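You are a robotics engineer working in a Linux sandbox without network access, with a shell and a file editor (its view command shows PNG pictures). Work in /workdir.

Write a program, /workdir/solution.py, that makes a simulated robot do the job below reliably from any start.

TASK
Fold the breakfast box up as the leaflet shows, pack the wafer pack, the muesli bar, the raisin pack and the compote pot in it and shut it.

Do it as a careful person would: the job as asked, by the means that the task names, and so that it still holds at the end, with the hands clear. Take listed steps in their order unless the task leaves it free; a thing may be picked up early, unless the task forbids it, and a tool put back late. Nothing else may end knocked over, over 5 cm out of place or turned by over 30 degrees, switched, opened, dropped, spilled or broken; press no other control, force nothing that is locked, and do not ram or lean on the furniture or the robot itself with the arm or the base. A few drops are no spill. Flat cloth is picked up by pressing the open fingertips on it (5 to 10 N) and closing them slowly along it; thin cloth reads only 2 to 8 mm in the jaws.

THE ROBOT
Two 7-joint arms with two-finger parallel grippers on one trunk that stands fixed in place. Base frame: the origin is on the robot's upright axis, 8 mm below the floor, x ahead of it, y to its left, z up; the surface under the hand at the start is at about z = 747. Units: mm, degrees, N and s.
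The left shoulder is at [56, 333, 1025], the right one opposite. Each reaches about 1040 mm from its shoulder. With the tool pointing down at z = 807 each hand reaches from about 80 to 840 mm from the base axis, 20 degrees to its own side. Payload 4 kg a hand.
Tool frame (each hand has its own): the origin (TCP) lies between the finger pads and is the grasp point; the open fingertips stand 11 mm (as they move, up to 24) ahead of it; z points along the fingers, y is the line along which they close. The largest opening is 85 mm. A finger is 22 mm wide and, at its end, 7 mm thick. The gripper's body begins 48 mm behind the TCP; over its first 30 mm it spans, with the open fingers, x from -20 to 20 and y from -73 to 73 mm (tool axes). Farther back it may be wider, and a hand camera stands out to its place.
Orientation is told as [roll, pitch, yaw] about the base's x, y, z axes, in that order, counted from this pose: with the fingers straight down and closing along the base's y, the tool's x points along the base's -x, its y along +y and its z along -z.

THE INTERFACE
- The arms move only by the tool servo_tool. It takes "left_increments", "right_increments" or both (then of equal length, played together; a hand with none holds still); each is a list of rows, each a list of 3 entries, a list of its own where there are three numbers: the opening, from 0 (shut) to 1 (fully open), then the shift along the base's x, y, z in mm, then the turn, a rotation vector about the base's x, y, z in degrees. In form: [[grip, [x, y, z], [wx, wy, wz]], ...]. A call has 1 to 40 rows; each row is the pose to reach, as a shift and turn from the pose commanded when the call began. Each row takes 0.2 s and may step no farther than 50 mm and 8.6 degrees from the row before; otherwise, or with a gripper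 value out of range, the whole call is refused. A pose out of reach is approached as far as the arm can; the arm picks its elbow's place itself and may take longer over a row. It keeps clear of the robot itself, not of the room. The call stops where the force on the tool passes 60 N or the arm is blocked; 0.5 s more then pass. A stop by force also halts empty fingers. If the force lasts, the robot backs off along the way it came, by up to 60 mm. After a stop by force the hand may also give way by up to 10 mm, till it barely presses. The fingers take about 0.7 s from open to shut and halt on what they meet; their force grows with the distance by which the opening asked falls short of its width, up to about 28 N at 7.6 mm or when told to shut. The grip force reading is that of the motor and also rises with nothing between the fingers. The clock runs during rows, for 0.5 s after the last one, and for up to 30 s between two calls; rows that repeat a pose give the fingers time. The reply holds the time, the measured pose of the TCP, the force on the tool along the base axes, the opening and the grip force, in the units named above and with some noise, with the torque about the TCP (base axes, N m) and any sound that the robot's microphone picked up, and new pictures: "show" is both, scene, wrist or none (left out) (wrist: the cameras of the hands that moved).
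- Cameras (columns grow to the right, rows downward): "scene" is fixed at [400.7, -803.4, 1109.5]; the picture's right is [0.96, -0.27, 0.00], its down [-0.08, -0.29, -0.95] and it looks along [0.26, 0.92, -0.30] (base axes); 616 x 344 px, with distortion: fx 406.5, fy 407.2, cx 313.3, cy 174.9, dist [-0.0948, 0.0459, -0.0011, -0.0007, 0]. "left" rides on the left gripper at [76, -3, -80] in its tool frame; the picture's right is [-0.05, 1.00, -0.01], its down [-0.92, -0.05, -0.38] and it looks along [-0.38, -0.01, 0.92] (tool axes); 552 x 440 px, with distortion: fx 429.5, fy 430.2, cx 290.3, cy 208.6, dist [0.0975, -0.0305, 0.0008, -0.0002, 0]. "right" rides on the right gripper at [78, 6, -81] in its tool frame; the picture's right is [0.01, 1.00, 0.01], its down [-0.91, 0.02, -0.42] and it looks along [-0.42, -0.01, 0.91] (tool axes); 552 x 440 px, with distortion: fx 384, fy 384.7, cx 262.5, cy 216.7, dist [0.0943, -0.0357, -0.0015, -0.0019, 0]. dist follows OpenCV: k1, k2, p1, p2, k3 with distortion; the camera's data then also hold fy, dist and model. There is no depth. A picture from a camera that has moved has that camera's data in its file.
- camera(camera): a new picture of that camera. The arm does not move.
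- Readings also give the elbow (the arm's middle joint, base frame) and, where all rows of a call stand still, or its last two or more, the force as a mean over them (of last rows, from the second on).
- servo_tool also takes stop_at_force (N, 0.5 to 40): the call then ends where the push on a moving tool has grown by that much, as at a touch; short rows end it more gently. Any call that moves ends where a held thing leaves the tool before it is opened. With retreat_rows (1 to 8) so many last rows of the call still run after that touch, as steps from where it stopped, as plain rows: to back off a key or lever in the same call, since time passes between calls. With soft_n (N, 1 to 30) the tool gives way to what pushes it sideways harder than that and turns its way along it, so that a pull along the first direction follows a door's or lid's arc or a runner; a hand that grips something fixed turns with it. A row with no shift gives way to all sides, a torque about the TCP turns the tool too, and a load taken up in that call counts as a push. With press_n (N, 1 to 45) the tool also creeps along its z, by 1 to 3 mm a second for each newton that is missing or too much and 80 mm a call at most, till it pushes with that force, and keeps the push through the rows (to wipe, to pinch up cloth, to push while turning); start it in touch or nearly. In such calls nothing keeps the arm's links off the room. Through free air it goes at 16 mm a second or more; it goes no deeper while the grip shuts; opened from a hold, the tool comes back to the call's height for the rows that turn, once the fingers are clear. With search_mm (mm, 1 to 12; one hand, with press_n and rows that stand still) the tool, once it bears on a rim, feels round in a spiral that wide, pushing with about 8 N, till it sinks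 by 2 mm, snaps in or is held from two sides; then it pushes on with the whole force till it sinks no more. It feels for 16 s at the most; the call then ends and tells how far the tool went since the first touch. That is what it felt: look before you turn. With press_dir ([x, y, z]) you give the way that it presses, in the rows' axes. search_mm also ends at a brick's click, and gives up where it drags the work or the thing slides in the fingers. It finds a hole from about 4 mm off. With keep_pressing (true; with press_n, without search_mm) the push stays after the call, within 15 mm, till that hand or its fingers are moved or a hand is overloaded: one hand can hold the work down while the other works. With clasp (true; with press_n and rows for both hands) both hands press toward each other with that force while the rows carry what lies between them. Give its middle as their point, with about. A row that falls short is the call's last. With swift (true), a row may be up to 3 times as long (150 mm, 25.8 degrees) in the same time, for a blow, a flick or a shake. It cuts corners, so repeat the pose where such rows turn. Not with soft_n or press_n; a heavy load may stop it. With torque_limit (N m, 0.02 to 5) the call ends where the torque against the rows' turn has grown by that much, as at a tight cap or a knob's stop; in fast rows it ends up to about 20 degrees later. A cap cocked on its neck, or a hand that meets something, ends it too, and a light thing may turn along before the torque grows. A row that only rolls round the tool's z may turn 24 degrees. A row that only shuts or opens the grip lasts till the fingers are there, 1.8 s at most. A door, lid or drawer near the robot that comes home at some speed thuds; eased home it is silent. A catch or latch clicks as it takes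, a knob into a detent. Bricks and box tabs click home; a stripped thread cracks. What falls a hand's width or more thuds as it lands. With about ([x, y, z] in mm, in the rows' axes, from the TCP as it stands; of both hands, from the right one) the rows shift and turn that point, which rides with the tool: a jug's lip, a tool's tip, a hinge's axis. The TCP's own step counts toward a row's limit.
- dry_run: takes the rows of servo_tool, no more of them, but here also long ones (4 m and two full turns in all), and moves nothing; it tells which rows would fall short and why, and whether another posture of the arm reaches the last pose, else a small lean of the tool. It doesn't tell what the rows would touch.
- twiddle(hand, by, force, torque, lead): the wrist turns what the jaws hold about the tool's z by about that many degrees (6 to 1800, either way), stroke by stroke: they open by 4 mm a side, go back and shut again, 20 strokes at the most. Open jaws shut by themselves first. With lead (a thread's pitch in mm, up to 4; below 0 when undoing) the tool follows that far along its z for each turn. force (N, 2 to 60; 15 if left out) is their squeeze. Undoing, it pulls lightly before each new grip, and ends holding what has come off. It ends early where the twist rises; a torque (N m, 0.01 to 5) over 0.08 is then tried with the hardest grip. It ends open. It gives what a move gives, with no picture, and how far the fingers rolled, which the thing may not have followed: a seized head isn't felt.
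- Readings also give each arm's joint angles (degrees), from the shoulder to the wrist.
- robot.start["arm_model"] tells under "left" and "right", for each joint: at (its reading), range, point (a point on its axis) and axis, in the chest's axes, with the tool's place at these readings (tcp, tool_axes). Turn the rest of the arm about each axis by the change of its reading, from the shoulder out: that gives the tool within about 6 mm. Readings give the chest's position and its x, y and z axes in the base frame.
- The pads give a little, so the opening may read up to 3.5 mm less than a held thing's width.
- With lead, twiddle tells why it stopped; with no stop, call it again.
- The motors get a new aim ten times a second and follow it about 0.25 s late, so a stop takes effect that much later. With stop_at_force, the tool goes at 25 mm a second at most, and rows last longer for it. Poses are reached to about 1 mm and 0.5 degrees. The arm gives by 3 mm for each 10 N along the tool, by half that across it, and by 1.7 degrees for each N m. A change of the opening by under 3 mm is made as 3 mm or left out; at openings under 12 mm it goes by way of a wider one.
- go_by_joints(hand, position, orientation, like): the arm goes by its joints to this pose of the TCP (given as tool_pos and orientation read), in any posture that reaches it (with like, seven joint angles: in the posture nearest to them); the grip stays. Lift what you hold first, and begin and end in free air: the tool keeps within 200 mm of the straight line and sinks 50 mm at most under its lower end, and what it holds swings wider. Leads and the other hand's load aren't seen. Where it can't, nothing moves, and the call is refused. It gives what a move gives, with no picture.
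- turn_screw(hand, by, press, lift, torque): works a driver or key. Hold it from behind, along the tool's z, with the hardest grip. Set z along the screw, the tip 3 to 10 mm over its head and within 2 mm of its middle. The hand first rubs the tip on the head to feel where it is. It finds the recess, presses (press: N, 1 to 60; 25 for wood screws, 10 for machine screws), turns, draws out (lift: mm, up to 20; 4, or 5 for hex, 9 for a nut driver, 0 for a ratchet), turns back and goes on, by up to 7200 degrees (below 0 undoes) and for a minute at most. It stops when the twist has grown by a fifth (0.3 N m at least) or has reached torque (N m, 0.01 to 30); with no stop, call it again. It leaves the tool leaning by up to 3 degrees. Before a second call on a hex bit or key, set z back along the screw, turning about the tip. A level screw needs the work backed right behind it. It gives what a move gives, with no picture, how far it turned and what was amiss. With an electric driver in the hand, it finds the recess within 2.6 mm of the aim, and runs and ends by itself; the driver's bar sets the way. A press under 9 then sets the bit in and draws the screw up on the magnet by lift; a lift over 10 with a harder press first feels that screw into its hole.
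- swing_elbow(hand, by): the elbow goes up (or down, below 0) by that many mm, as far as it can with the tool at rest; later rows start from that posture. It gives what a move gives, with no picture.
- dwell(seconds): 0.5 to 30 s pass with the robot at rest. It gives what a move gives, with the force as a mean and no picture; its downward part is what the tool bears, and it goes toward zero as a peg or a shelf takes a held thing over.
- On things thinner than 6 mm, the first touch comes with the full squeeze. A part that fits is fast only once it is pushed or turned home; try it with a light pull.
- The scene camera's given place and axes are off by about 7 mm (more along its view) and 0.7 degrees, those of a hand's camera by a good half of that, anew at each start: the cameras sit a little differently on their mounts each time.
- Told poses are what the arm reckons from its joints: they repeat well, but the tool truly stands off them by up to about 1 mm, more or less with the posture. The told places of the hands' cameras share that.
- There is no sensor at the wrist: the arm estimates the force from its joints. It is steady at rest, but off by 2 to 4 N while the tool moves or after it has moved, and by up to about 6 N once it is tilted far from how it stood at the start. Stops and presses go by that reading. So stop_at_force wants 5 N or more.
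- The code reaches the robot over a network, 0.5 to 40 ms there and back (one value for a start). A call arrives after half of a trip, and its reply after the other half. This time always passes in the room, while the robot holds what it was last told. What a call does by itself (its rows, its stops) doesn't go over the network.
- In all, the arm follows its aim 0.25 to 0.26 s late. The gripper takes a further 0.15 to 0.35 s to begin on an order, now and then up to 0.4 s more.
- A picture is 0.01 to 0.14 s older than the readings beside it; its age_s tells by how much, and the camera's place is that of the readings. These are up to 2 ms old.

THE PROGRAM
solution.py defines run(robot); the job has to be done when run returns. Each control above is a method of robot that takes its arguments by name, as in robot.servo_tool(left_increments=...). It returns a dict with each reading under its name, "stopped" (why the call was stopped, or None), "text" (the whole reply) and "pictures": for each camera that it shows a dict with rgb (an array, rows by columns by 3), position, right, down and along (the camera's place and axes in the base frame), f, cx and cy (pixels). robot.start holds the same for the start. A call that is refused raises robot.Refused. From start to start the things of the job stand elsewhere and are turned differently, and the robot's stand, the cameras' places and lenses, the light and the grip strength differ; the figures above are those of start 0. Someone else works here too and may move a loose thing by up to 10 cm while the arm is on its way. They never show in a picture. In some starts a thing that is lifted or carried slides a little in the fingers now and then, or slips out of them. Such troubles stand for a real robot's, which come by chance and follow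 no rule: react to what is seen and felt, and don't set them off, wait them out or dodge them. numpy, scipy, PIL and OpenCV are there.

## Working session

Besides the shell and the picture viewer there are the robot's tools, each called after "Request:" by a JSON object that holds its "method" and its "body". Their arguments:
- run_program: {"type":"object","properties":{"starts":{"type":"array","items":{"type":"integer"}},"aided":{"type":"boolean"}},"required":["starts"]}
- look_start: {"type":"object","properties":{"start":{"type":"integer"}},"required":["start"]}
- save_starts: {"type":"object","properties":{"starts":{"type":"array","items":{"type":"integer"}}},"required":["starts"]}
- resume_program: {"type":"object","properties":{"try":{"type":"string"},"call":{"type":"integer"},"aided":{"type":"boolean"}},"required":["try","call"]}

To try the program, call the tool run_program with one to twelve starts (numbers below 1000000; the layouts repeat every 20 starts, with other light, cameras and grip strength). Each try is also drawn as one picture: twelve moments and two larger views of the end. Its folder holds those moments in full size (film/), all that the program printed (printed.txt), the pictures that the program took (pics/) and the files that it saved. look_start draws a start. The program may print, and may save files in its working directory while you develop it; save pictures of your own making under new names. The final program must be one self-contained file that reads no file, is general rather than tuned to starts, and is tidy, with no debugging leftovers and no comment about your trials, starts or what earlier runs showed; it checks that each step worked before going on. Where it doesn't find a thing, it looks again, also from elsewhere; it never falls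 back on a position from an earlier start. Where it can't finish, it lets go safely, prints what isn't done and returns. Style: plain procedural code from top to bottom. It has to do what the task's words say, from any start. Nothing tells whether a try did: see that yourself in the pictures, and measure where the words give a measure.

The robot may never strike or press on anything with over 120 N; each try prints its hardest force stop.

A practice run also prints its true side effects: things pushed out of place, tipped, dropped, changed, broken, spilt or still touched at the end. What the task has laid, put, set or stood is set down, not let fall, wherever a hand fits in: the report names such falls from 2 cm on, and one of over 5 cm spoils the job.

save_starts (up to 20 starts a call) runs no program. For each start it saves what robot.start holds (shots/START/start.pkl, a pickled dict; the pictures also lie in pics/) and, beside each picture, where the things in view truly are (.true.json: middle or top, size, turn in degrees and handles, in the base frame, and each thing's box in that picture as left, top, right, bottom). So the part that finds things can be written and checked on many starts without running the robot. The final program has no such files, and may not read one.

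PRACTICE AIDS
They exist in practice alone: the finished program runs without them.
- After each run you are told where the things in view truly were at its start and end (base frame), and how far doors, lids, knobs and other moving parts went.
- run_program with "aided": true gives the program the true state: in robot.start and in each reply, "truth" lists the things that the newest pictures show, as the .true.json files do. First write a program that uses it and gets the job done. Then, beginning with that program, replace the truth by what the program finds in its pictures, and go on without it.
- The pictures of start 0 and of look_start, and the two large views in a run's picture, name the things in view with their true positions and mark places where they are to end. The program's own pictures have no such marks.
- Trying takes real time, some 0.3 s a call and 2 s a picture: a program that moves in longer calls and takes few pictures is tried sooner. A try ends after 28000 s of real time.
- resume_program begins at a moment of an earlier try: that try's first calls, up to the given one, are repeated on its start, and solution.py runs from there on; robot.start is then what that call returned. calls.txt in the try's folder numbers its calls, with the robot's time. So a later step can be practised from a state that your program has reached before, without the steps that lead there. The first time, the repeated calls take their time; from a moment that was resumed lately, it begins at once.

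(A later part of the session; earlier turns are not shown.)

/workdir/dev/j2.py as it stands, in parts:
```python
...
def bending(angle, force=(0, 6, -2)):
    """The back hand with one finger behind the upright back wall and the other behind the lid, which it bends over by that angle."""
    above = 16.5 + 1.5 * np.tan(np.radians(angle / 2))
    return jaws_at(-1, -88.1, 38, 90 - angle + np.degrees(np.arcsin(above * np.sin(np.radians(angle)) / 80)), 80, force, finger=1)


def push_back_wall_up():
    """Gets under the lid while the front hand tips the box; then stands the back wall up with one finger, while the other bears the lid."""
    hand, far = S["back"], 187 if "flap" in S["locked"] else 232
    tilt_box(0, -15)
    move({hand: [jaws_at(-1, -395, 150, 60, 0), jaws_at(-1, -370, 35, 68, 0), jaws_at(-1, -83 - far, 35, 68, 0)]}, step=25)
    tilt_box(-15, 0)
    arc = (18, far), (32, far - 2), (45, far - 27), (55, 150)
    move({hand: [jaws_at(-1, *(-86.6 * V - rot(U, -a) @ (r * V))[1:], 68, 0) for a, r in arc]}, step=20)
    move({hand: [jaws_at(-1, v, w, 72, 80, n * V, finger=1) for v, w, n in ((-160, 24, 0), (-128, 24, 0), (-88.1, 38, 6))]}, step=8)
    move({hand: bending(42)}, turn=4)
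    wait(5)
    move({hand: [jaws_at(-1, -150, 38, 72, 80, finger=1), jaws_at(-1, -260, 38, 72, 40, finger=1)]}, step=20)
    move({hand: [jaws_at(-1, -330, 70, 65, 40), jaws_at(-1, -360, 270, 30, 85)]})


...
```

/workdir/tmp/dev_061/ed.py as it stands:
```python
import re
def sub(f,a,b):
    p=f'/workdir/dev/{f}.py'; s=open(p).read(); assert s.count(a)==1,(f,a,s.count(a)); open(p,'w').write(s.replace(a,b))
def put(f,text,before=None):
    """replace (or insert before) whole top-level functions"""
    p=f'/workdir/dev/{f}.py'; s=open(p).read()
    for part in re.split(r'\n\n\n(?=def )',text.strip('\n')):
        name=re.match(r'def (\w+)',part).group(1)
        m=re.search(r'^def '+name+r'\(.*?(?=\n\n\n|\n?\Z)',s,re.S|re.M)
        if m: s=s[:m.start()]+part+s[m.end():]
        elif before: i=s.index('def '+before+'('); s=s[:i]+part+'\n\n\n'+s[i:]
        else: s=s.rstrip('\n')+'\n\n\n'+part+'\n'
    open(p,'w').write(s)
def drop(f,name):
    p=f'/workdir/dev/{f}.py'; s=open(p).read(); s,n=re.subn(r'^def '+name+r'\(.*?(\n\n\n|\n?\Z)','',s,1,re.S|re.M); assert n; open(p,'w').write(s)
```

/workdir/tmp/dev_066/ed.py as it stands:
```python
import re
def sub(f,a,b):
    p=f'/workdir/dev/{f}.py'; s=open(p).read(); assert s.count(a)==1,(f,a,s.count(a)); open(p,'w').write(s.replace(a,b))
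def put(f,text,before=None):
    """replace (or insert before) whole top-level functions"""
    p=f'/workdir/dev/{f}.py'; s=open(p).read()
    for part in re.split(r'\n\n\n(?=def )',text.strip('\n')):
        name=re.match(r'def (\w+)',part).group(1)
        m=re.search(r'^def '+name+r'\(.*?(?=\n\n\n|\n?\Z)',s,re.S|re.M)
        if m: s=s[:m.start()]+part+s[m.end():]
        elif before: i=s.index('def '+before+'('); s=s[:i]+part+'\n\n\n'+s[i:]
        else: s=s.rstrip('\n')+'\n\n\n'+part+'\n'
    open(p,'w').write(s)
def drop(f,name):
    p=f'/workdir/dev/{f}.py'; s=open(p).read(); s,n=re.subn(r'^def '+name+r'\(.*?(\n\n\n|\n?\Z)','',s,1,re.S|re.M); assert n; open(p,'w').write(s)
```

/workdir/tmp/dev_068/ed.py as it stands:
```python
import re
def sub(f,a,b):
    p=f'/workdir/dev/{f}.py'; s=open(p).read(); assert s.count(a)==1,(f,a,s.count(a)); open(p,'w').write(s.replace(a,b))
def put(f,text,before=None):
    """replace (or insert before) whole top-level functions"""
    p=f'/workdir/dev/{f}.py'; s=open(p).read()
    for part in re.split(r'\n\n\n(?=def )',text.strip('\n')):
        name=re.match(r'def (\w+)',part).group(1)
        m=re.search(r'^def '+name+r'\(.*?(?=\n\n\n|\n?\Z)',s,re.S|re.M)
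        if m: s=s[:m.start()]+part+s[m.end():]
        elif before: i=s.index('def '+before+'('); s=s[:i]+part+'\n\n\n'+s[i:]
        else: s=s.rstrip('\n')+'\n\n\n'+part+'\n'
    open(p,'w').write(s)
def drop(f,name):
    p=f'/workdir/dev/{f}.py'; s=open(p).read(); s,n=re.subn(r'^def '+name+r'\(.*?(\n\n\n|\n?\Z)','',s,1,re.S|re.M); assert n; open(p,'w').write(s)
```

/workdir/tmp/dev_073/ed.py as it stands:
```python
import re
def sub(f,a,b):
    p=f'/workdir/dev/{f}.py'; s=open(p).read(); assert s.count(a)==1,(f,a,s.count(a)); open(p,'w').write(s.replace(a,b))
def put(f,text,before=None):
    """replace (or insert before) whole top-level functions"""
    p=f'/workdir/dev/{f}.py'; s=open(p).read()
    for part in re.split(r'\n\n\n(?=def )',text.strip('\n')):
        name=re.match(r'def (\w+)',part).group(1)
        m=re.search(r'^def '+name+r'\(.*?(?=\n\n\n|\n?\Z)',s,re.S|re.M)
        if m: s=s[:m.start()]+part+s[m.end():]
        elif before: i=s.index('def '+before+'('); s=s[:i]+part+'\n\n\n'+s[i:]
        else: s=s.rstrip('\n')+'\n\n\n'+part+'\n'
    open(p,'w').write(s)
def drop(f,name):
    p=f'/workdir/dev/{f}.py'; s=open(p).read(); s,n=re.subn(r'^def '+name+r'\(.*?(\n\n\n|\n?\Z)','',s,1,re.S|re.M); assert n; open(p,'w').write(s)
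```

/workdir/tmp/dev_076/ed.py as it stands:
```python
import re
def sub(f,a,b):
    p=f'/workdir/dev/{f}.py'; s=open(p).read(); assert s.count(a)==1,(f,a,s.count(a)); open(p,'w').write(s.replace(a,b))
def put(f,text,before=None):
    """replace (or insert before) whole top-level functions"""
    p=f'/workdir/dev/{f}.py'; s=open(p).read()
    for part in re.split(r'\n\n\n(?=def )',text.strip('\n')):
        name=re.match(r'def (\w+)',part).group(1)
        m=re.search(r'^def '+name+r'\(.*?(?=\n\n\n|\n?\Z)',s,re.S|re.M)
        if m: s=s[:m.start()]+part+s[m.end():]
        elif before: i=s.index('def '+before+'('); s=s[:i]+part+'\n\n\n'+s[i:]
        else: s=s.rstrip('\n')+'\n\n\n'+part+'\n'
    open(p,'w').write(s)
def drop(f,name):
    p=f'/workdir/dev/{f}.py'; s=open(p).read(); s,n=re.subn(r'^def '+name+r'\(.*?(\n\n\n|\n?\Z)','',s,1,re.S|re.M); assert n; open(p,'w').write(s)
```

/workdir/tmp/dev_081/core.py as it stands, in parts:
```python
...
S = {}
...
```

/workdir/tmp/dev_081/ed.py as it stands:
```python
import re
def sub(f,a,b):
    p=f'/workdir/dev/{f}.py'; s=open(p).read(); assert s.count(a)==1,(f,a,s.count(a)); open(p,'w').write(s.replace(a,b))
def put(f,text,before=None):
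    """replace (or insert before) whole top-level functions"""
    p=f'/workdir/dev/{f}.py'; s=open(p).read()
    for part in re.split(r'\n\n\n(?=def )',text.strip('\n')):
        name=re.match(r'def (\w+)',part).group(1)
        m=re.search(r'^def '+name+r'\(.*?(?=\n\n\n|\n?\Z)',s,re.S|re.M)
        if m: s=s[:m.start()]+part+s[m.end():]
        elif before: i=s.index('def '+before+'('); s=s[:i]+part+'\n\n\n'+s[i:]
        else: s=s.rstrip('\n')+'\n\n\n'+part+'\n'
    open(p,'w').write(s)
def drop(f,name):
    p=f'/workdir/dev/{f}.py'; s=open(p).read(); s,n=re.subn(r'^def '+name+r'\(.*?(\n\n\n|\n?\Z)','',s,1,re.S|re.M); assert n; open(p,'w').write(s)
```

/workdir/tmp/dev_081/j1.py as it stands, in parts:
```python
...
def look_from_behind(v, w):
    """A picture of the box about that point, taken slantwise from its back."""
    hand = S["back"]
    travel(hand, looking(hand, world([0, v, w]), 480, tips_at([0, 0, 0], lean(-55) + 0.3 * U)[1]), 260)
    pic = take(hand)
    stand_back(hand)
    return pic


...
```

Request:
{"method": "resume_program", "body": {"try": "082_start323", "call": 330, "aided": true}}

```text
start 323: the program ran to its end; ended at 1072 s after 282 calls; force stops 0; side effects: none; picture: runs/088_start323/film.png
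truly, at the start (base frame, mm): breakfast box middle [610.0, 12.0, 738.0], turned 175.0 degrees; wafer pack middle [527.0, 334.0, 747.0], turned 56.0 degrees; breakfast box inside top [610.0, 10.0, 739.0], turned 175.0 degrees; muesli bar middle [707.0, 378.0, 746.0], turned -127.0 degrees; raisin pack middle [609.0, -487.0, 746.0], turned 120.0 degrees; compote pot middle [736.0, -391.0, 749.0], turned 65.0 degrees; breakfast box right front ear middle [498.0, 135.0, 738.0], turned to -0.0 degrees (shut 90.0, open 0.0); breakfast box inner wall middle [626.0, 183.0, 738.0], turned to -0.0 degrees (shut 90.0, open 0.0); breakfast box wall top middle [623.0, 154.0, 738.0], turned to -0.0 degrees (shut 90.0, open 0.0); breakfast box front wall middle [621.0, 124.0, 738.0], turned to -0.0 degrees (shut 90.0, open 0.0); breakfast box right side middle [487.0, 23.0, 738.0], turned to 0.0 degrees (shut 90.0, open 0.0); breakfast box right lid wing middle [477.0, -201.0, 738.0], turned to 0.0 degrees (shut 90.0, open 0.0); breakfast box lid middle [589.0, -209.0, 738.0], turned to 0.0 degrees (shut 90.0, open 0.0); breakfast box right back ear middle [477.0, -89.0, 738.0], turned to 0.0 degrees (shut 90.0, open 0.0); breakfast box back wall middle [599.0, -101.0, 738.0], turned to -0.0 degrees (shut 90.0, open 0.0); breakfast box lid flap middle [579.0, -312.0, 738.0], turned to 0.0 degrees (shut 90.0, open 0.0)
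truly, at the end (base frame, mm): breakfast box middle [527.0, 103.0, 738.0], turned -179.0 degrees; short divider middle [578.0, -655.0, 760.0], turned -3.0 degrees; long divider middle [575.0, -694.0, 760.0], turned -3.0 degrees; short divider middle [573.0, -733.0, 760.0], turned -3.0 degrees; breakfast box wall top middle [525.0, 187.0, 791.0], turned to 88.9 degrees (shut 90.0, open 0.0); divider holder middle [573.0, -733.0, 744.0], turned -93.0 degrees; breakfast box front wall middle [525.0, 190.0, 765.0], turned to 89.5 degrees (shut 90.0, open 0.0); breakfast box lid flap middle [525.0, 178.0, 767.0], turned to 86.7 degrees (shut 90.0, open 0.0); long divider middle [571.0, -773.0, 760.0], turned -3.0 degrees; breakfast box left front ear middle [593.0, 188.0, 765.0], turned to 89.6 degrees (shut 90.0, open 0.0); short divider middle [568.0, -812.0, 760.0], turned -3.0 degrees
truly, parts that move: breakfast box right front ear turns from 90 (shut) to 0 (open) degrees: -0 at the start, -0 to -0 on the way, -0 at the end; breakfast box inner wall turns from 90 (shut) to 0 (open) degrees: -0 at the start, -0 to 91.8 on the way, 90.3 at the end; breakfast box wall top turns from 90 (shut) to 0 (open) degrees: -0 at the start, -0 to 89.1 on the way, 88.9 at the end; breakfast box front wall turns from 90 (shut) to 0 (open) degrees: -0 at the start, -0 to 90 on the way, 89.5 at the end; breakfast box right side turns from 90 (shut) to 0 (open) degrees: 0 at the start, 0 to 89.8 on the way, 89.8 at the end; breakfast box right lid wing turns from 90 (shut) to 0 (open) degrees: 0 at the start, 0 to 164.6 on the way, 94.8 at the end; breakfast box lid turns from 90 (shut) to 0 (open) degrees: 0 at the start, 0 to 93 on the way, 93 at the end; breakfast box right back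 ear turns from 90 (shut) to 0 (open) degrees: 0 at the start, 0 to 89.6 on the way, 89.5 at the end
False 0.0 8.77152329079793
36.322006926740585 30.02594411720253
```

```bash
cd /workdir && sed '/== trial/q' runs/088_start323/log.txt | cut -c1-170; ./R 088
```

```text
m look_at_box:18<lid_is_up:3 c333 t=628 l[67.6, 41.5, 278.9] F[1, -1, 1] o84.9 g0
b look_at_box:20<lid_is_up:3 c334 q=0.92 [533.5, 95.8, 0.4] Rs=90 Ls=89 Lfe=90 Rbe=83 Lbe=82 Fw=90 Top=89 In=91 Bw=3 box[0.5, -0.8, -0.1] -0.4
a lid_is_up:3<trial:4 c334 back wall 0 true 2.9
m take_front_wall:4<raise_lid:2 c335 t=630 l[0.1, 82.9, 79.7] F[2, 1, 0] o36.3 g0
m take_front_wall:5<raise_lid:2 c336 t=633 l[-0.2, 82.6, 35.3] F[0, 2, 1] o9.6 g26
m look_at_box:18<raise_lid:3 c337 t=636 r[32.3, -141.4, 297.5] F[2, 0, 0] o85.2 g0
b look_at_box:20<raise_lid:3 c338 q=0.91 [533.8, 95.0, 0.1] Lw=99 box[0.2, -0.0, -0.1] -0.1
m tilt_box:1<push_back_wall_up:3 c339 t=639 l[-0.3, 91.9, 35.4] F[2, 0, 0] o9.6 g26 Lid=7 Fl=53 box[1.2, 2.0, 22.9] -0.1 tilt14
m push_back_wall_up:4<raise_lid:4 c342 t=644 r[-0.7, -270.2, 35.0] F[0, -3, 1] o0.0 g19 Rw=95 box[1.2, 2.0, 21.9] -0.1 tilt14
m tilt_box:1<push_back_wall_up:5 c345 t=646 l[-0.9, 83.3, 35.2] F[1, 1, 1] o9.6 g26 Lid=17 box[0.2, -0.0, -0.1] -0.1
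m push_back_wall_up:7<raise_lid:4 c348 t=648 r[-0.2, -173.5, 123.9] F[0, -4, -1] o0.0 g19 Bw=11 Lid=64 box[0.2, -1.0, -0.1] -0.1
m push_back_wall_up:8<raise_lid:4 c351 t=654 r[-1.7, -74.1, 78.3] F[0, -6, 0] o82.8 g0 Rbe=89 Bw=86 Lid=39 box[0.2, 1.0, -0.1] -0.1
m push_back_wall_up:9<raise_lid:4 c354 t=655 r[-0.4, -65.8, 78.1] F[-1, -11, 10] o83.7 g7 Bw=88 Lid=37 Fl=49 box[1.2, 3.0, -0.1] -0.1
!h push_back_wall_up:11<raise_lid:4 stopped in row 3 (right hand): the held thing left the tool; the commanded pose is now the measured one
m push_back_wall_up:11<raise_lid:4 c359 t=665 r[0.1, -252.7, 57.5] F[1, -1, 1] o39.7 g0 Rbe=86 Lbe=85 Bw=37 Lid=29 Fl=42 box[0.2, -1.0, -0.1] -0.1
m push_back_wall_up:12<raise_lid:4 c362 t=667 r[0.0, -360.2, 270.0] F[1, -1, 0] o85.2 g0 box[0.2, -1.0, -0.1] -0.1
m leave_front_wall:2<raise_lid:5 c365 t=669 l[-0.6, 83.2, 36.4] F[1, 1, 1] o29.4 g0
m leave_front_wall:3<raise_lid:5 c366 t=671 l[-0.8, 83.4, 111.4] F[1, 0, -1] o29.4 g0
m look_at_box:18<lid_is_up:3 c367 t=672 l[68.6, 42.4, 280.1] F[2, 0, 0] o84.9 g0
b look_at_box:20<lid_is_up:3 c368 q=0.85 [533.7, 95.6, 0.1] box[0.3, -0.6, -0.1] -0.1
a lid_is_up:3<raise_lid:6 c368 back wall 36 true 36.7
== trial c369 t=674
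088_start323 shut_lid c614 t=1072 w(-53,2) m(60,0) r(7,-50) c(7,16) picks4 finds0 minq0.85 A 0,36,37 shutq
    !! set_down:7<pack:11 stopped in row 7 (right hand): the force 
```

```bash
cd /workdir && python3 - <<'E'
import sys; sys.path.insert(0,'/workdir/dev')
from ed import *
sub('j2','''    hand, far = S["back"], 187 if "flap" in S["locked"] else 232
''','''    hand = S["back"]
    far, bend = (187, 24) if "flap" in S["locked"] else (232, 36)  # bent any farther, the flap would meet the front hand
''')
sub('j2','bending(42)','bending(bend)')
E
./M
```

```text
(no output)
```

Request:
{"method": "run_program", "body": {"starts": [330,334,336,337,342,349], "aided": true}}

```text
start 330: the program ran to its end; ended at 1051 s after 607 calls; force stops 0; side effects: none; picture: runs/089_start330/film.png
truly, at the start (base frame, mm): breakfast box middle [465.0, -18.0, 748.0], turned 180.0 degrees; wafer pack middle [352.0, 321.0, 757.0], turned 93.0 degrees; breakfast box inside top [465.0, -20.0, 749.0], turned 180.0 degrees; muesli bar middle [638.0, 262.0, 755.0], turned 2.0 degrees; raisin pack middle [282.0, -214.0, 757.0], turned -127.0 degrees; compote pot middle [463.0, -476.0, 758.0], turned -58.0 degrees; breakfast box inner wall middle [466.0, 154.0, 748.0], turned to -0.0 degrees (shut 90.0, open 0.0); breakfast box wall top middle [466.0, 125.0, 748.0], turned to -0.0 degrees (shut 90.0, open 0.0); breakfast box front wall middle [466.0, 95.0, 748.0], turned to -0.0 degrees (shut 90.0, open 0.0); breakfast box left front ear middle [589.0, 94.0, 748.0], turned to -0.0 degrees (shut 90.0, open 0.0); breakfast box left side middle [588.0, -19.0, 748.0], turned to 0.0 degrees (shut 90.0, open 0.0); breakfast box lid middle [463.0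, -239.0, 748.0], turned to 0.0 degrees (shut 90.0, open 0.0); breakfast box right front ear middle [343.0, 95.0, 748.0], turned to -0.0 degrees (shut 90.0, open 0.0); breakfast box lid flap middle [463.0, -343.0, 748.0], turned to 0.0 degrees (shut 90.0, open 0.0); breakfast box left lid wing middle [576.0, -244.0, 748.0], turned to 0.0 degrees (shut 90.0, open 0.0); breakfast box leaflet middle [759.0, -43.0, 879.0], turned -87.0 degrees
truly, at the end (base frame, mm): breakfast box middle [422.0, 93.0, 748.0], turned -178.0 degrees; short divider middle [382.0, -751.0, 770.0], turned -5.0 degrees; breakfast box wall top middle [419.0, 177.0, 801.0], turned to 88.9 degrees (shut 90.0, open 0.0); breakfast box front wall middle [419.0, 180.0, 775.0], turned to 89.5 degrees (shut 90.0, open 0.0); breakfast box inner wall middle [419.0, 173.0, 775.0], turned to 90.3 degrees (shut 90.0, open 0.0); breakfast box lid flap middle [420.0, 168.0, 778.0], turned to 87.1 degrees (shut 90.0, open 0.0); long divider middle [392.0, -791.0, 770.0], turned -5.0 degrees
truly, parts that move: breakfast box inner wall turns from 90 (shut) to 0 (open) degrees: -0 at the start, -0 to 107.1 on the way, 90.3 at the end; breakfast box wall top turns from 90 (shut) to 0 (open) degrees: -0 at the start, -0.1 to 106.1 on the way, 88.9 at the end; breakfast box front wall turns from 90 (shut) to 0 (open) degrees: -0 at the start, -0 to 91 on the way, 89.5 at the end; breakfast box left front ear turns from 90 (shut) to 0 (open) degrees: -0 at the start, -30.3 to 147 on the way, 89.6 at the end; breakfast box left side turns from 90 (shut) to 0 (open) degrees: 0 at the start, 0 to 147.5 on the way, 89.3 at the end; breakfast box lid turns from 90 (shut) to 0 (open) degrees: 0 at the start, -1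 to 92.7 on the way, 92.7 at the end; breakfast box right front ear turns from 90 (shut) to 0 (open) degrees: -0 at the start, -41.9 to 145 on the way, 89.6 at the end; breakfast box lid flap turns from 90 (shut) to 0 (open) degrees: 0 at the start, 0 to 107.6 on the way, 87.1 at the end

start 334: the program ran to its end; ended at 957 s after 523 calls; force stops 0; side effects: none; picture: runs/089_start334/film.png
truly, at the start (base frame, mm): breakfast box middle [625.0, 19.0, 741.0], turned 6.0 degrees; wafer pack middle [509.0, 422.0, 750.0], turned -103.0 degrees; breakfast box inside top [625.0, 21.0, 742.0], turned 6.0 degrees; muesli bar middle [788.0, 447.0, 749.0], turned -15.0 degrees; raisin pack middle [680.0, -413.0, 750.0], turned -67.0 degrees; compote pot middle [437.0, -31.0, 751.0], turned 27.0 degrees; breakfast box lid middle [602.0, 239.0, 741.0], turned to 0.0 degrees (shut 90.0, open 0.0); breakfast box lid flap middle [591.0, 342.0, 741.0], turned to 0.0 degrees (shut 90.0, open 0.0); breakfast box left lid wing middle [489.0, 231.0, 741.0], turned to 0.0 degrees (shut 90.0, open 0.0); breakfast box right lid wing middle [713.0, 255.0, 741.0], turned to 0.0 degrees (shut 90.0, open 0.0); breakfast box back wall middle [613.0, 132.0, 741.0], turned to -0.0 degrees (shut 90.0, open 0.0); breakfast box left back ear middle [491.0, 118.0, 741.0], turned to 0.0 degrees (shut 90.0, open 0.0); breakfast box right back ear middle [736.0, 144.0, 741.0], turned to 0.0 degrees (shut 90.0, open 0.0); breakfast box left front ear middle [515.0, -105.0, 741.0], turned to -0.0 degrees (shut 90.0, open 0.0); breakfast box left side middle [503.0, 6.0, 741.0], turned to 0.0 degrees (shut 90.0, open 0.0); breakfast box front wall middle [637.0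, -93.0, 741.0], turned to -0.0 degrees (shut 90.0, open 0.0)
truly, at the end (base frame, mm): breakfast box middle [502.0, -95.0, 741.0], turned -2.0 degrees; short divider middle [602.0, -618.0, 762.0], turned 0.0 degrees; long divider middle [602.0, -655.0, 762.0], turned 0.0 degrees; short divider middle [603.0, -693.0, 762.0], turned 0.0 degrees; divider holder middle [603.0, -693.0, 747.0], turned -90.0 degrees; breakfast box wall top middle [499.0, -179.0, 794.0], turned to 88.8 degrees (shut 90.0, open 0.0); long divider middle [603.0, -730.0, 762.0], turned 0.0 degrees; breakfast box front wall middle [499.0, -182.0, 767.0], turned to 89.5 degrees (shut 90.0, open 0.0); breakfast box inner wall middle [499.0, -175.0, 768.0], turned to 90.4 degrees (shut 90.0, open 0.0); short divider middle [603.0, -768.0, 762.0], turned 0.0 degrees; breakfast box right front ear middle [566.0, -181.0, 767.0], turned to 89.6 degrees (shut 90.0, open 0.0)
truly, parts that move: breakfast box lid turns from 90 (shut) to 0 (open) degrees: 0 at the start, -1 to 93.2 on the way, 93.2 at the end; breakfast box lid flap turns from 90 (shut) to 0 (open) degrees: 0 at the start, -0.2 to 111.8 on the way, 86.6 at the end; breakfast box left lid wing turns from 90 (shut) to 0 (open) degrees: 0 at the start, 0 to 165.6 on the way, 95.6 at the end; breakfast box right lid wing turns from 90 (shut) to 0 (open) degrees: 0 at the start, 0 to 170.1 on the way, 98.3 at the end; breakfast box back wall turns from 90 (shut) to 0 (open) degrees: -0 at the start, -2.3 to 90.5 on the way, 87.7 at the end; breakfast box left back ear turns from 90 (shut) to 0 (open) degrees: 0 at the start, -30.4 to 158 on the way, 89.5 at the end; breakfast box right back ear turns from 90 (shut) to 0 (open) degrees: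 0 at the start, -43.3 to 159.5 on the way, 89.5 at the end; breakfast box left front ear turns from 90 (shut) to 0 (open) degrees: -0 at the start, -30.5 to 147.4 on the way, 89.6 at the end

start 336: the program ran to its end; ended at 1050 s after 588 calls; force stops 0; side effects: none; picture: runs/089_start336/film.png
truly, at the start (base frame, mm): breakfast box middle [491.0, -156.0, 737.0], turned 28.0 degrees; wafer pack middle [521.0, 221.0, 747.0], turned 79.0 degrees; breakfast box inside top [490.0, -155.0, 739.0], turned 28.0 degrees; muesli bar middle [444.0, 237.0, 745.0], turned 83.0 degrees; raisin pack middle [497.0, -434.0, 746.0], turned -145.0 degrees; compote pot middle [344.0, -370.0, 748.0], turned 0.0 degrees; breakfast box right lid wing middle [487.0, 95.0, 737.0], turned to 0.0 degrees (shut 90.0, open 0.0); breakfast box lid middle [388.0, 40.0, 737.0], turned to -0.0 degrees (shut 90.0, open 0.0); breakfast box right back ear middle [548.0, 0.0, 737.0], turned to 0.0 degrees (shut 90.0, open 0.0); breakfast box back wall middle [438.0, -56.0, 737.0], turned to -0.0 degrees (shut 90.0, open 0.0); breakfast box lid flap middle [341.0, 132.0, 737.0], turned to 0.0 degrees (shut 90.0, open 0.0); breakfast box inner wall middle [571.0, -309.0, 737.0], turned to -0.0 degrees (shut 90.0, open 0.0); breakfast box wall top middle [557.0, -283.0, 737.0], turned to -0.0 degrees (shut 90.0, open 0.0); breakfast box left lid wing middle [287.0, -9.0, 737.0], turned to 0.0 degrees (shut 90.0, open 0.0); breakfast box front wall middle [543.0, -257.0, 737.0], turned to -0.0 degrees (shut 90.0, open 0.0); breakfast box left front ear middle [434.0, -313.0, 737.0], turned to -0.0 degrees (shut 90.0, open 0.0)
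truly, at the end (base frame, mm): breakfast box middle [462.0, -104.0, 737.0], turned 1.0 degrees; short divider middle [539.0, -639.0, 761.0], turned -3.0 degrees; long divider middle [536.0, -680.0, 761.0], turned -3.0 degrees; short divider middle [534.0, -722.0, 761.0], turned -3.0 degrees; divider holder middle [534.0, -722.0, 744.0], turned -93.0 degrees; breakfast box wall top middle [464.0, -187.0, 790.0], turned to 88.0 degrees (shut 90.0, open 0.0); long divider middle [532.0, -764.0, 761.0], turned -3.0 degrees; breakfast box front wall middle [464.0, -190.0, 764.0], turned to 89.5 degrees (shut 90.0, open 0.0); breakfast box inner wall middle [464.0, -183.0, 764.0], turned to 91.2 degrees (shut 90.0, open 0.0); short divider middle [530.0, -806.0, 761.0], turned -3.0 degrees
truly, parts that move: breakfast box right lid wing turns from 90 (shut) to 0 (open) degrees: 0 at the start, 0 to 169.1 on the way, 97.5 at the end; breakfast box lid turns from 90 (shut) to 0 (open) degrees: -0 at the start, -1 to 92.2 on the way, 92.2 at the end; breakfast box right back ear turns from 90 (shut) to 0 (open) degrees: 0 at the start, -29.2 to 158.3 on the way, 89.5 at the end; breakfast box back wall turns from 90 (shut) to 0 (open) degrees: -0 at the start, -2.2 to 90.5 on the way, 88.2 at the end; breakfast box lid flap turns from 90 (shut) to 0 (open) degrees: 0 at the start, 0 to 117.4 on the way, 87.6 at the end; breakfast box inner wall turns from 90 (shut) to 0 (open) degrees: -0 at the start, -0 to 109.3 on the way, 91.2 at the end; breakfast box wall top turns from 90 (shut) to 0 (open) degrees: -0 at the start, -0.1 to 105.8 on the way, 88 at the end; breakfast box left lid wing turns from 90 (shut) to 0 (open) degrees: 0 at the start, 0 to 165.2 on the way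, 95.5 at the end

start 337: the program ran to its end; ended at 989 s after 540 calls; force stops 0; side effects: none; picture: runs/089_start337/film.png
truly, at the start (base frame, mm): breakfast box middle [605.0, -75.0, 746.0], turned 171.0 degrees; wafer pack middle [728.0, 220.0, 756.0], turned 166.0 degrees; breakfast box inside top [604.0, -77.0, 748.0], turned 171.0 degrees; muesli bar middle [592.0, 304.0, 754.0], turned 50.0 degrees; raisin pack middle [509.0, -491.0, 754.0], turned 155.0 degrees; compote pot middle [685.0, -435.0, 757.0], turned 136.0 degrees; breakfast box right front ear middle [501.0, 55.0, 746.0], turned to -0.0 degrees (shut 90.0, open 0.0); breakfast box right lid wing middle [458.0, -279.0, 746.0], turned to 0.0 degrees (shut 90.0, open 0.0); breakfast box lid middle [569.0, -294.0, 746.0], turned to 0.0 degrees (shut 90.0, open 0.0); breakfast box right back ear middle [465.0, -167.0, 746.0], turned to 0.0 degrees (shut 90.0, open 0.0); breakfast box right side middle [483.0, -56.0, 746.0], turned to 0.0 degrees (shut 90.0, open 0.0); breakfast box lid flap middle [553.0, -396.0, 746.0], turned to 0.0 degrees (shut 90.0, open 0.0); breakfast box back wall middle [587.0, -187.0, 746.0], turned to -0.0 degrees (shut 90.0, open 0.0); breakfast box front wall middle [623.0, 37.0, 746.0], turned to -0.0 degrees (shut 90.0, open 0.0); breakfast box wall top middle [628.0, 66.0, 746.0], turned to -0.0 degrees (shut 90.0, open 0.0); breakfast box inner wall middle [632.0, 95.0, 746.0], turned to -0.0 degrees (shut 90.0, open 0.0)
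truly, at the end (base frame, mm): breakfast box middle [539.0, 107.0, 746.0], turned -178.0 degrees; breakfast box wall top middle [536.0, 190.0, 799.0], turned to 89.2 degrees (shut 90.0, open 0.0); breakfast box front wall middle [536.0, 193.0, 773.0], turned to 89.5 degrees (shut 90.0, open 0.0); breakfast box inner wall middle [536.0, 186.0, 773.0], turned to 90.0 degrees (shut 90.0, open 0.0); breakfast box lid flap middle [536.0, 182.0, 775.0], turned to 86.7 degrees (shut 90.0, open 0.0); short divider middle [552.0, -790.0, 769.0], turned -7.0 degrees
truly, parts that move: breakfast box right front ear turns from 90 (shut) to 0 (open) degrees: -0 at the start, -31.2 to 147.8 on the way, 89.6 at the end; breakfast box right lid wing turns from 90 (shut) to 0 (open) degrees: 0 at the start, 0 to 165.4 on the way, 95.6 at the end; breakfast box lid turns from 90 (shut) to 0 (open) degrees: 0 at the start, -1 to 93.1 on the way, 93.1 at the end; breakfast box right back ear turns from 90 (shut) to 0 (open) degrees: 0 at the start, -31.1 to 159.6 on the way, 89.7 at the end; breakfast box right side turns from 90 (shut) to 0 (open) degrees: 0 at the start, 0 to 147.7 on the way, 89.9 at the end; breakfast box lid flap turns from 90 (shut) to 0 (open) degrees: 0 at the start, 0 to 117.5 on the way, 86.7 at the end; breakfast box back wall turns from 90 (shut) to 0 (open) degrees: -0 at the start, -2.3 to 90.5 on the way, 87.7 at the end; breakfast box front wall turns from 90 (shut) to 0 (open) degrees: -0 at the start, -0 to 91 on the way, 89.5 at the end

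start 342: the program ran to its end; ended at 1248 s after 729 calls; force stops 0; side effects: none; picture: runs/089_start342/film.png
truly, at the start (base frame, mm): breakfast box middle [620.0, -56.0, 733.0], turned 1.0 degrees; wafer pack middle [460.0, 357.0, 743.0], turned 81.0 degrees; breakfast box inside top [620.0, -55.0, 735.0], turned 1.0 degrees; muesli bar middle [647.0, 379.0, 742.0], turned -144.0 degrees; raisin pack middle [463.0, -277.0, 741.0], turned 13.0 degrees; compote pot middle [804.0, -280.0, 743.0], turned -136.0 degrees; breakfast box left front ear middle [500.0, -172.0, 733.0], turned to -0.0 degrees (shut 90.0, open 0.0); breakfast box front wall middle [623.0, -170.0, 733.0], turned to -0.0 degrees (shut 90.0, open 0.0); breakfast box wall top middle [624.0, -200.0, 733.0], turned to -0.0 degrees (shut 90.0, open 0.0); breakfast box left side middle [497.0, -59.0, 733.0], turned to 0.0 degrees (shut 90.0, open 0.0); breakfast box inner wall middle [624.0, -229.0, 733.0], turned to -0.0 degrees (shut 90.0, open 0.0); breakfast box left lid wing middle [502.0, 165.0, 733.0], turned to 0.0 degrees (shut 90.0, open 0.0); breakfast box left back ear middle [495.0, 53.0, 733.0], turned to 0.0 degrees (shut 90.0, open 0.0); breakfast box lid middle [615.0, 165.0, 733.0], turned to 0.0 degrees (shut 90.0, open 0.0); breakfast box right front ear middle [746.0, -166.0, 733.0], turned to -0.0 degrees (shut 90.0, open 0.0); breakfast box back wall middle [618.0, 57.0, 733.0], turned to -0.0 degrees (shut 90.0, open 0.0)
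truly, at the end (base frame, mm): short divider middle [649.0, -655.0, 755.0], turned 7.0 degrees; breakfast box wall top middle [499.0, -179.0, 787.0], turned to 89.2 degrees (shut 90.0, open 0.0); long divider middle [653.0, -694.0, 755.0], turned 7.0 degrees; breakfast box front wall middle [499.0, -183.0, 760.0], turned to 89.5 degrees (shut 90.0, open 0.0); breakfast box inner wall middle [499.0, -175.0, 761.0], turned to 90.0 degrees (shut 90.0, open 0.0); short divider middle [658.0, -733.0, 755.0], turned 7.0 degrees; divider holder middle [658.0, -733.0, 740.0], turned -83.0 degrees; long divider middle [662.0, -771.0, 755.0], turned 7.0 degrees
truly, parts that move: breakfast box left front ear turns from 90 (shut) to 0 (open) degrees: -0 at the start, -28 to 145.2 on the way, 89.6 at the end; breakfast box front wall turns from 90 (shut) to 0 (open) degrees: -0 at the start, -0 to 91.2 on the way, 89.5 at the end; breakfast box wall top turns from 90 (shut) to 0 (open) degrees: -0 at the start, -0.1 to 105.5 on the way, 89.2 at the end; breakfast box left side turns from 90 (shut) to 0 (open) degrees: 0 at the start, 0 to 147 on the way, 89.2 at the end; breakfast box inner wall turns from 90 (shut) to 0 (open) degrees: -0 at the start, -0 to 104.7 on the way, 90 at the end; breakfast box left lid wing turns from 90 (shut) to 0 (open) degrees: 0 at the start, 0 to 163.9 on the way, 94.7 at the end; breakfast box left back ear turns from 90 (shut) to 0 (open) degrees: 0 at the start, -27.9 to 157.3 on the way, 89.5 at the end; breakfast box lid turns from 90 (shut) to 0 (open) degrees: 0 at the start, -1.1 to 91.7 on the way, 91.7 at the end

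start 349: the program ran to its end; ended at 1096 s after 632 calls; force stops 0; side effects: none; picture: runs/089_start349/film.png
truly, at the start (base frame, mm): breakfast box middle [581.0, -32.0, 734.0], turned 171.0 degrees; wafer pack middle [525.0, -425.0, 744.0], turned 8.0 degrees; breakfast box inside top [580.0, -33.0, 735.0], turned 171.0 degrees; muesli bar middle [376.0, 203.0, 741.0], turned 89.0 degrees; raisin pack middle [657.0, 442.0, 743.0], turned 28.0 degrees; compote pot middle [362.0, -101.0, 743.0], turned 54.0 degrees; breakfast box inner wall middle [607.0, 139.0, 734.0], turned to -0.0 degrees (shut 90.0, open 0.0); breakfast box back wall middle [564.0, -144.0, 734.0], turned to -0.0 degrees (shut 90.0, open 0.0); breakfast box wall top middle [602.0, 110.0, 734.0], turned to -0.0 degrees (shut 90.0, open 0.0); breakfast box right front ear middle [476.0, 98.0, 734.0], turned to -0.0 degrees (shut 90.0, open 0.0); breakfast box lid middle [547.0, -250.0, 734.0], turned to 0.0 degrees (shut 90.0, open 0.0); breakfast box right back ear middle [442.0, -124.0, 734.0], turned to 0.0 degrees (shut 90.0, open 0.0); breakfast box right lid wing middle [436.0, -237.0, 734.0], turned to 0.0 degrees (shut 90.0, open 0.0); breakfast box front wall middle [598.0, 80.0, 734.0], turned to -0.0 degrees (shut 90.0, open 0.0); breakfast box right side middle [459.0, -13.0, 734.0], turned to 0.0 degrees (shut 90.0, open 0.0); breakfast box left back ear middle [685.0, -161.0, 734.0], turned to 0.0 degrees (shut 90.0, open 0.0)
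truly, at the end (base frame, mm): breakfast box middle [465.0, 103.0, 734.0], turned -179.0 degrees; short divider middle [603.0, -609.0, 757.0], turned -24.0 degrees; long divider middle [587.0, -646.0, 757.0], turned -24.0 degrees; short divider middle [570.0, -683.0, 757.0], turned -24.0 degrees; divider holder middle [570.0, -683.0, 741.0], turned -114.0 degrees; long divider middle [553.0, -721.0, 757.0], turned -24.0 degrees; breakfast box wall top middle [463.0, 187.0, 787.0], turned to 89.3 degrees (shut 90.0, open 0.0); short divider middle [537.0, -758.0, 757.0], turned -24.0 degrees; breakfast box front wall middle [463.0, 190.0, 761.0], turned to 89.5 degrees (shut 90.0, open 0.0); breakfast box inner wall middle [463.0, 183.0, 761.0], turned to 89.9 degrees (shut 90.0, open 0.0); breakfast box lid flap middle [463.0, 178.0, 763.0], turned to 86.8 degrees (shut 90.0, open 0.0)
truly, parts that move: breakfast box inner wall turns from 90 (shut) to 0 (open) degrees: -0 at the start, -0 to 108.9 on the way, 89.9 at the end; breakfast box back wall turns from 90 (shut) to 0 (open) degrees: -0 at the start, -2.2 to 90.5 on the way, 87.7 at the end; breakfast box wall top turns from 90 (shut) to 0 (open) degrees: -0 at the start, -0.1 to 106.3 on the way, 89.3 at the end; breakfast box right front ear turns from 90 (shut) to 0 (open) degrees: -0 at the start, -43.9 to 147 on the way, 89.6 at the end; breakfast box lid turns from 90 (shut) to 0 (open) degrees: 0 at the start, -1 to 92.9 on the way, 92.9 at the end; breakfast box right back ear turns from 90 (shut) to 0 (open) degrees: 0 at the start, -43.9 to 158.6 on the way, 89.5 at the end; breakfast box right lid wing turns from 90 (shut) to 0 (open) degrees: 0 at the start, 0 to 164.7 on the way, 95.4 at the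 end; breakfast box front wall turns from 90 (shut) to 0 (open) degrees: -0 at the start, -0 to 91.2 on the way, 89.5 at the end
```

```bash
cd /workdir && ./R 089; cat > dev/angles.py <<'E'
import glob,re,sys
for f in sorted(glob.glob(f'runs/{sys.argv[1]}*/log.txt')):
    L=open(f).read().split('\n')
    print(f[5:17],[l.split('back wall ')[1].replace(' true ','/') for l in L if l.startswith('a ') and 'back wall' in l],' '.join(x for l in L for x in re.findall(r'(?:Lid|Bw|[LR]be)=\d+',l)), sorted(set(x for l in L for x in re.findall(r'tilt\d+',l))),[re.search(r'F\[.*',l)[0] for l in L if l.startswith('m push_back_wall_up:10')])
E
python3 dev/angles.py 089
```

```text
089_start330 shut_lid c607 t=1051 w(-54,-1) m(64,-2) r(10,-47) c(10,19) picks7 finds0 minq0.85 A 85,86,89,92,85,82,45,40,49,99,96,29,28 shutq
089_start334 shut_lid c523 t=957 w(-55,0) m(60,-0) r(5,-50) c(5,18) picks6 finds0 minq0.81 A 86,82,91,88,83,81,44,44,49,98,94,30,29 shutq
089_start336 shut_lid c588 t=1050 w(-54,0) m(60,-0) r(4,-50) c(6,17) picks7 finds0 minq0.88 A 84,86,89,89,85,83,44,41,50,97,97,29,30 shutq
089_start337 shut_lid c540 t=988 w(-52,4) m(60,3) r(7,-45) c(7,22) picks6 finds0 minq0.82 A 86,84,91,91,85,80,43,41,54,98,97,29,30 shutq
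089_start342 shut_lid c729 t=1248 w(-52,-1) m(61,-1) r(8,-47) c(9,18) picks7 finds3 minq0.79 A 86,85,89,88,85,85,44,43,49,96,97,28,29 shutq
089_start349 shut_lid c632 t=1096 w(-54,0) m(61,-1) r(8,-49) c(6,18) picks7 finds0 minq0.71 A 86,87,89,90,86,83,44,41,50,98,97,28,29 shutq
    !! set_down:7<park:12 stopped in row 7 (right hand): the force 
089_start330 ['40/0.1', '29/33.2', '28/31.2'] Lbe=89 Rbe=90 Lid=14 Bw=33 Lid=7 Lid=9 Bw=31 Lid=93 ['tilt40'] ['F[1, 0, -1] o79.9 g1']
089_start334 ['44/-0.0', '30/31.9', '29/31.9'] Rbe=91 Lbe=90 Lid=20 Bw=33 Lid=10 Lid=14 Lid=93 ['tilt32', 'tilt43'] ['F[-1, -3, 1] o80.7 g2']
089_start336 ['41/-0.1', '29/33.0', '30/33.0'] Rbe=90 Lbe=90 Lid=18 Bw=33 Lid=9 Lid=12 Lid=92 ['tilt42'] ['F[-1, -4, 0] o80.4 g0']
089_start337 ['41/-0.1', '29/31.7', '30/31.7'] Lbe=91 Rbe=90 Lid=18 Bw=33 Lid=10 Lid=13 Lid=93 ['tilt32', 'tilt42'] ['F[2, -2, 1] o80.8 g2']
089_start342 ['43/-0.0', '28/31.4', '29/31.4'] Rbe=91 Lbe=89 Lid=19 Bw=33 Lid=10 Bw=31 Lid=13 Lid=92 ['tilt31', 'tilt42', 'tilt43'] ['F[-1, -3, -2] o79.6 g1']
089_start349 ['41/0.1', '28/33.3', '29/33.3'] Lbe=90 Rbe=90 Lid=13 Bw=33 Lid=7 Lid=9 Lid=93 ['tilt32', 'tilt40'] ['F[-2, -1, 3] o82.0 g1']
```

```bash
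cd /workdir && grep -E "^(f |!|==|m (pick_up:21|set_down:7|release:2))" runs/089_start342/log.txt | grep -v "crease\|feel_table\|fold_ear\|front_wall" | cut -c1-140; grep "tuck_lid_in:" runs/089_start330/log.txt | cut -c1-150
```

```text
f spot_food:2<survey:32 c35 wafer  q=1.13 [461, 356, 81, 107, 48] uv[-148.9, -416.1] err [0.8, -1.0] w0.0
f spot_food:2<survey:32 c35 wafer  q=1.13 [461, 356, 81, 107, 48] uv[-148.9, -416.1] err [0.8, -1.0] w0.0
f spot_food:2<survey:32 c35 muesli q=1.04 [646, 379, 216, 109, 33] uv[36.8, -434.6] err [-1.0, 0.2] w0.2
f spot_food:2<survey:32 c35 muesli q=1.04 [646, 379, 216, 109, 33] uv[36.8, -434.6] err [-1.0, 0.2] w0.2
f spot_food:2<survey:32 c35 compot q=1.22 [804, -279, 0, 56, 56] uv[178.1, 227.2] err [-0.0, 1.2] w0.4
f spot_food:2<survey:32 c35 raisin q=1.06 [463, -277, 13, 65, 44] uv[-162.5, 216.6] err [0.2, 0.2] w-0.0
== survey c36 t=87
f pick_up:8<park:3 c38 wafer  q=1.17 [459, 358, 81, 106, 47] uv[-150.9, -418.1] err [-1.2, 1.0] w-0.7
m release:2<pick_up:24 c56 t=117 l[-150.6, -418.4, 7.5] F[0, 0, 1] o57.1 g0
f spot_food:2<close_up:6 c60 wafer  q=1.17 [460, 357, 81, 107, 48] uv[-149.7, -417.3] err [1.0, 0.2] w0.0
f spot_food:2<close_up:6 c60 wafer  q=1.17 [460, 357, 81, 107, 48] uv[-149.7, -417.3] err [1.0, 0.2] w0.0
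f pick_up:8<park:3 c63 wafer  q=1.15 [458, 358, 81, 106, 47] uv[-151.7, -418.6] err [-1.0, 1.4] w-0.7
m release:2<pick_up:24 c97 t=177 l[-152.1, -418.5, 7.8] F[-1, 0, 1] o56.7 g0
f spot_food:2<close_up:6 c101 wafer  q=1.16 [459, 357, 81, 107, 48] uv[-150.9, -417.3] err [0.8, 0.2] w0.0
f spot_food:2<close_up:6 c101 wafer  q=1.16 [459, 357, 81, 107, 48] uv[-150.9, -417.3] err [0.8, 0.2] w0.0
f pick_up:8<park:3 c104 wafer  q=1.18 [457, 358, 81, 106, 47] uv[-152.9, -418.6] err [-1.2, 1.4] w-0.7
m release:2<pick_up:24 c124 t=222 l[-152.6, -418.5, 7.7] F[-1, 0, 2] o56.7 g0
f spot_food:2<close_up:6 c128 wafer  q=1.16 [458, 358, 81, 107, 48] uv[-151.7, -418.2] err [1.0, -0.0] w0.0
f spot_food:2<close_up:6 c128 wafer  q=1.16 [458, 358, 81, 107, 48] uv[-151.7, -418.2] err [1.0, -0.0] w0.0
f pick_up:8<park:3 c131 wafer  q=1.19 [457, 359, 81, 106, 47] uv[-152.9, -419.0] err [-0.2, 0.8] w-0.7
m pick_up:21<park:3 c156 t=273 l[-152.8, -418.8, 18.2] F[-1, 0, -2] o48.1 g2
m set_down:7<park:12 c170 t=290 l[-151.2, -506.1, 6.0] F[-1, 0, 3] o48.1 g2
m release:2<put_by:6 c171 t=292 l[-151.1, -506.2, 6.4] F[-1, -1, 2] o56.7 g0
f pick_up:8<park:3 c175 muesli q=1.14 [646, 379, 217, 109, 33] uv[36.8, -434.6] err [-1.0, 0.2] w0.2
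m pick_up:21<park:3 c213 t=350 l[37.0, -434.1, 18.3] F[0, 0, -3] o32.8 g2
m set_down:7<park:12 c227 t=367 l[95.6, -446.1, 4.5] F[-1, 1, 4] o32.8 g2
m release:2<put_by:6 c228 t=370 l[95.4, -446.2, 5.4] F[-2, 1, 2] o41.6 g0
f pick_up:8<park:3 c232 raisin q=1.12 [463, -278, 13, 62, 42] uv[-162.6, 217.4] err [0.2, -0.6] w-1.9
m pick_up:21<park:3 c264 t=418 r[-163.5, 218.7, 17.6] F[0, 1, -2] o42.8 g1
m set_down:7<park:12 c278 t=435 r[-137.9, 427.5, 5.1] F[1, 0, 2] o42.8 g2
m release:2<put_by:6 c279 t=436 r[-137.9, 427.5, 6.5] F[1, 0, 0] o52.1 g0
== make_room c282 t=441
== slide_blank c292 t=463
== fold_sides_and_ears c369 t=631
== raise_lid c423 t=746
== fold_wings_and_flap c487 t=870
f pick_up:8<pack:4 c490 wafer  q=1.16 [456, 447, 0, 106, 47] uv[-52.4, -537.9] err [1.0, 0.8] w-0.7
m pick_up:21<pack:4 c524 t=919 l[-51.3, -538.1, 18.0] F[0, 0, -1] o48.1 g2
m set_down:7<pack:11 c538 t=941 l[-28.5, 0.1, 8.6] F[-1, 0, 3] o48.1 g1
m release:2<put_by:6 c539 t=942 l[-28.6, 0.1, 10.3] F[-1, 1, 2] o56.7 g0
f see_packed:3<pack:14 c543 wafer  q=1.21 [480, -90, 270, 107, 48] uv[-28.2, -0.9] err [0.3, -0.9] w0.0
f see_packed:3<shove:4 c545 wafer  q=1.21 [480, -90, 270, 107, 48] uv[-28.2, -0.8] err [0.3, -0.9] w0.0
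f see_packed:3<shove:4 c550 wafer  q=1.22 [455, -90, 270, 106, 47] uv[-47.0, -0.4] err [0.6, -0.9] w-0.7
f see_packed:3<shove:4 c555 wafer  q=1.21 [447, -89, 270, 106, 47] uv[-52.6, -0.6] err [-0.3, -1.1] w-0.7
f pick_up:8<pack:4 c558 muesli q=1.17 [704, 393, 180, 109, 33] uv[195.6, -487.4] err [-0.4, 0.2] w0.2
m pick_up:21<pack:4 c586 t=1015 l[196.4, -487.4, 17.6] F[1, 1, -1] o33.2 g1
m set_down:7<pack:11 c600 t=1037 l[36.6, 0.2, 7.7] F[0, 0, 3] o33.2 g0
m release:2<put_by:6 c601 t=1038 l[36.6, 0.2, 8.8] F[0, 0, 3] o42.0 g0
f see_packed:3<pack:14 c605 muesli q=1.10 [536, -90, 90, 109, 33] uv[36.2, -0.8] err [-0.3, 0.5] w0.2
f see_packed:3<shove:4 c607 muesli q=1.10 [536, -90, 89, 109, 33] uv[36.1, -0.8] err [-0.3, 0.5] w0.2
f see_packed:3<shove:4 c612 muesli q=1.04 [562, -91, 89, 107, 33] uv[61.5, -0.8] err [-0.1, 1.1] w-0.3
f see_packed:3<shove:4 c615 muesli q=1.02 [561, -91, 89, 107, 33] uv[60.8, -0.7] err [-0.9, 1.1] w-0.3
f see_packed:3<shove:4 c617 wafer  q=1.21 [448, -89, 270, 107, 48] uv[-52.4, -0.7] err [0.9, -1.1] w0.0
f pick_up:8<pack:4 c620 raisin q=1.15 [494, -488, 0, 62, 42] uv[-0.1, 397.5] err [-0.0, -1.0] w-1.9
m pick_up:21<pack:4 c644 t=1101 r[0.5, 398.4, 19.3] F[0, 0, 0] o43.3 g1
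m set_down:7<pack:11 c658 t=1121 r[9.1, -47.4, 10.0] F[0, 0, 2] o43.3 g1
m release:2<put_by:6 c659 t=1122 r[9.1, -47.4, 10.3] F[1, -1, 1] o52.1 g0
f see_packed:3<pack:14 c663 raisin q=1.20 [509, -45, 0, 62, 42] uv[8.4, -46.1] err [-0.5, -1.7] w-1.9
f pick_up:8<pack:4 c666 compot q=1.23 [804, -281, 0, 55, 55] uv[306.6, 185.3] err [-0.0, -0.8] w-1.1
m pick_up:21<pack:4 c676 t=1152 r[308.2, 185.8, 20.3] F[-1, -2, -1] o53.5 g16
m set_down:7<pack:11 c690 t=1170 r[10.4, 17.1, 10.9] F[1, -1, 2] o53.5 g16
m release:2<put_by:6 c691 t=1171 r[9.9, 17.2, 12.2] F[1, 0, 1] o62.4 g0
f see_packed:3<pack:14 c696 compot q=1.26 [509, -109, 0, 56, 56] uv[9.3, 17.9] err [0.3, -0.6] w-0.4
f see_packed:3<pack_food:9 c698 wafer  q=1.22 [448, -89, 270, 107, 48] uv[-52.4, -0.7] err [0.9, -1.1] w0.0
f see_packed:3<pack_food:9 c700 muesli q=1.06 [561, -91, 89, 107, 33] uv[60.8, -0.7] err [-0.9, 1.1] w-0.3
f see_packed:3<pack_food:9 c702 compot q=1.26 [509, -109, 0, 56, 56] uv[9.3, 17.8] err [0.3, -0.6] w-0.4
f see_packed:3<pack_food:9 c704 raisin q=1.20 [509, -44, -1, 63, 43] uv[8.4, -47.2] err [-0.5, -1.5] w-1.3
== pack_food c705 t=1188
!h tuck_lid_in:16<shut_lid:4 stopped in row 4 (left hand): the held thing left the tool; the commanded pose is now the measured one
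== shut_lid c729 t=1248
m tuck_lid_in:8<shut_lid:4 c586 t=996 l[-0.8, 94.0, 34.8] F[3, -3, -1] o0.0 g26
m tuck_lid_in:9<shut_lid:4 c587 t=1000 r[-0.0, -249.1, 75.1] F[3, 1, -1] o81.0 g0
m tuck_lid_in:10<shut_lid:4 c588 t=1002 r[0.6, -113.6, 75.4] F[3, 1, -2] o81.0 g0
m tuck_lid_in:11<shut_lid:4 c589 t=1004 r[-0.6, -74.3, 75.8] F[3, 2, -1] o81.0 g0
m tuck_lid_in:12<shut_lid:4 c590 t=1006 r[-1.0, -56.3, 63.1] F[0, 0, 2] o81.0 g0
m tuck_lid_in:13<shut_lid:4 c591 t=1008 l[-0.9, 93.7, 123.2] F[1, -1, 0] o0.0 g26
m tuck_lid_in:14<shut_lid:4 c592 t=1012 l[-2.0, 70.0, 77.2] F[3, 2, 1] o0.0 g26 r[-0.4, -53.4, 60.2] F[-1, -2, 4] o81.0 g3
m tuck_lid_in:15<shut_lid:4 c593 t=1013 l[-2.2, 73.6, 63.2] F[2, 2, -3] o0.0 g26 r[-0.5, -50.1, 56.2] F[-1, -4, 8] o82.9 g7
!h tuck_lid_in:16<shut_lid:4 stopped in row 4 (right hand): the held thing left the tool; the commanded pose is now the measured one
m tuck_lid_in:16<shut_lid:4 c595 t=1016 l[-0.3, 59.8, 109.7] F[3, -2, -2] o0.0 g26
m tuck_lid_in:17<shut_lid:4 c596 t=1018 l[0.0, 67.5, 58.4] F[2, -3, 2] o0.0 g26 r[-1.2, -45.7, 47.5] F[-2, 0, 0] o80.3 g0
m tuck_lid_in:19<shut_lid:4 c598 t=1026 l[0.2, 74.9, 124.6] F[2, -1, -1] o0.0 g26 r[-0.3, -91.1, 109.0] F[1, 4, 0] o79.9 g0
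m stand_back:3<tuck_lid_in:20 c599 t=1030 r[23.4, -572.7, 288.0] F[-3, 1, 0] o83.2 g0
```

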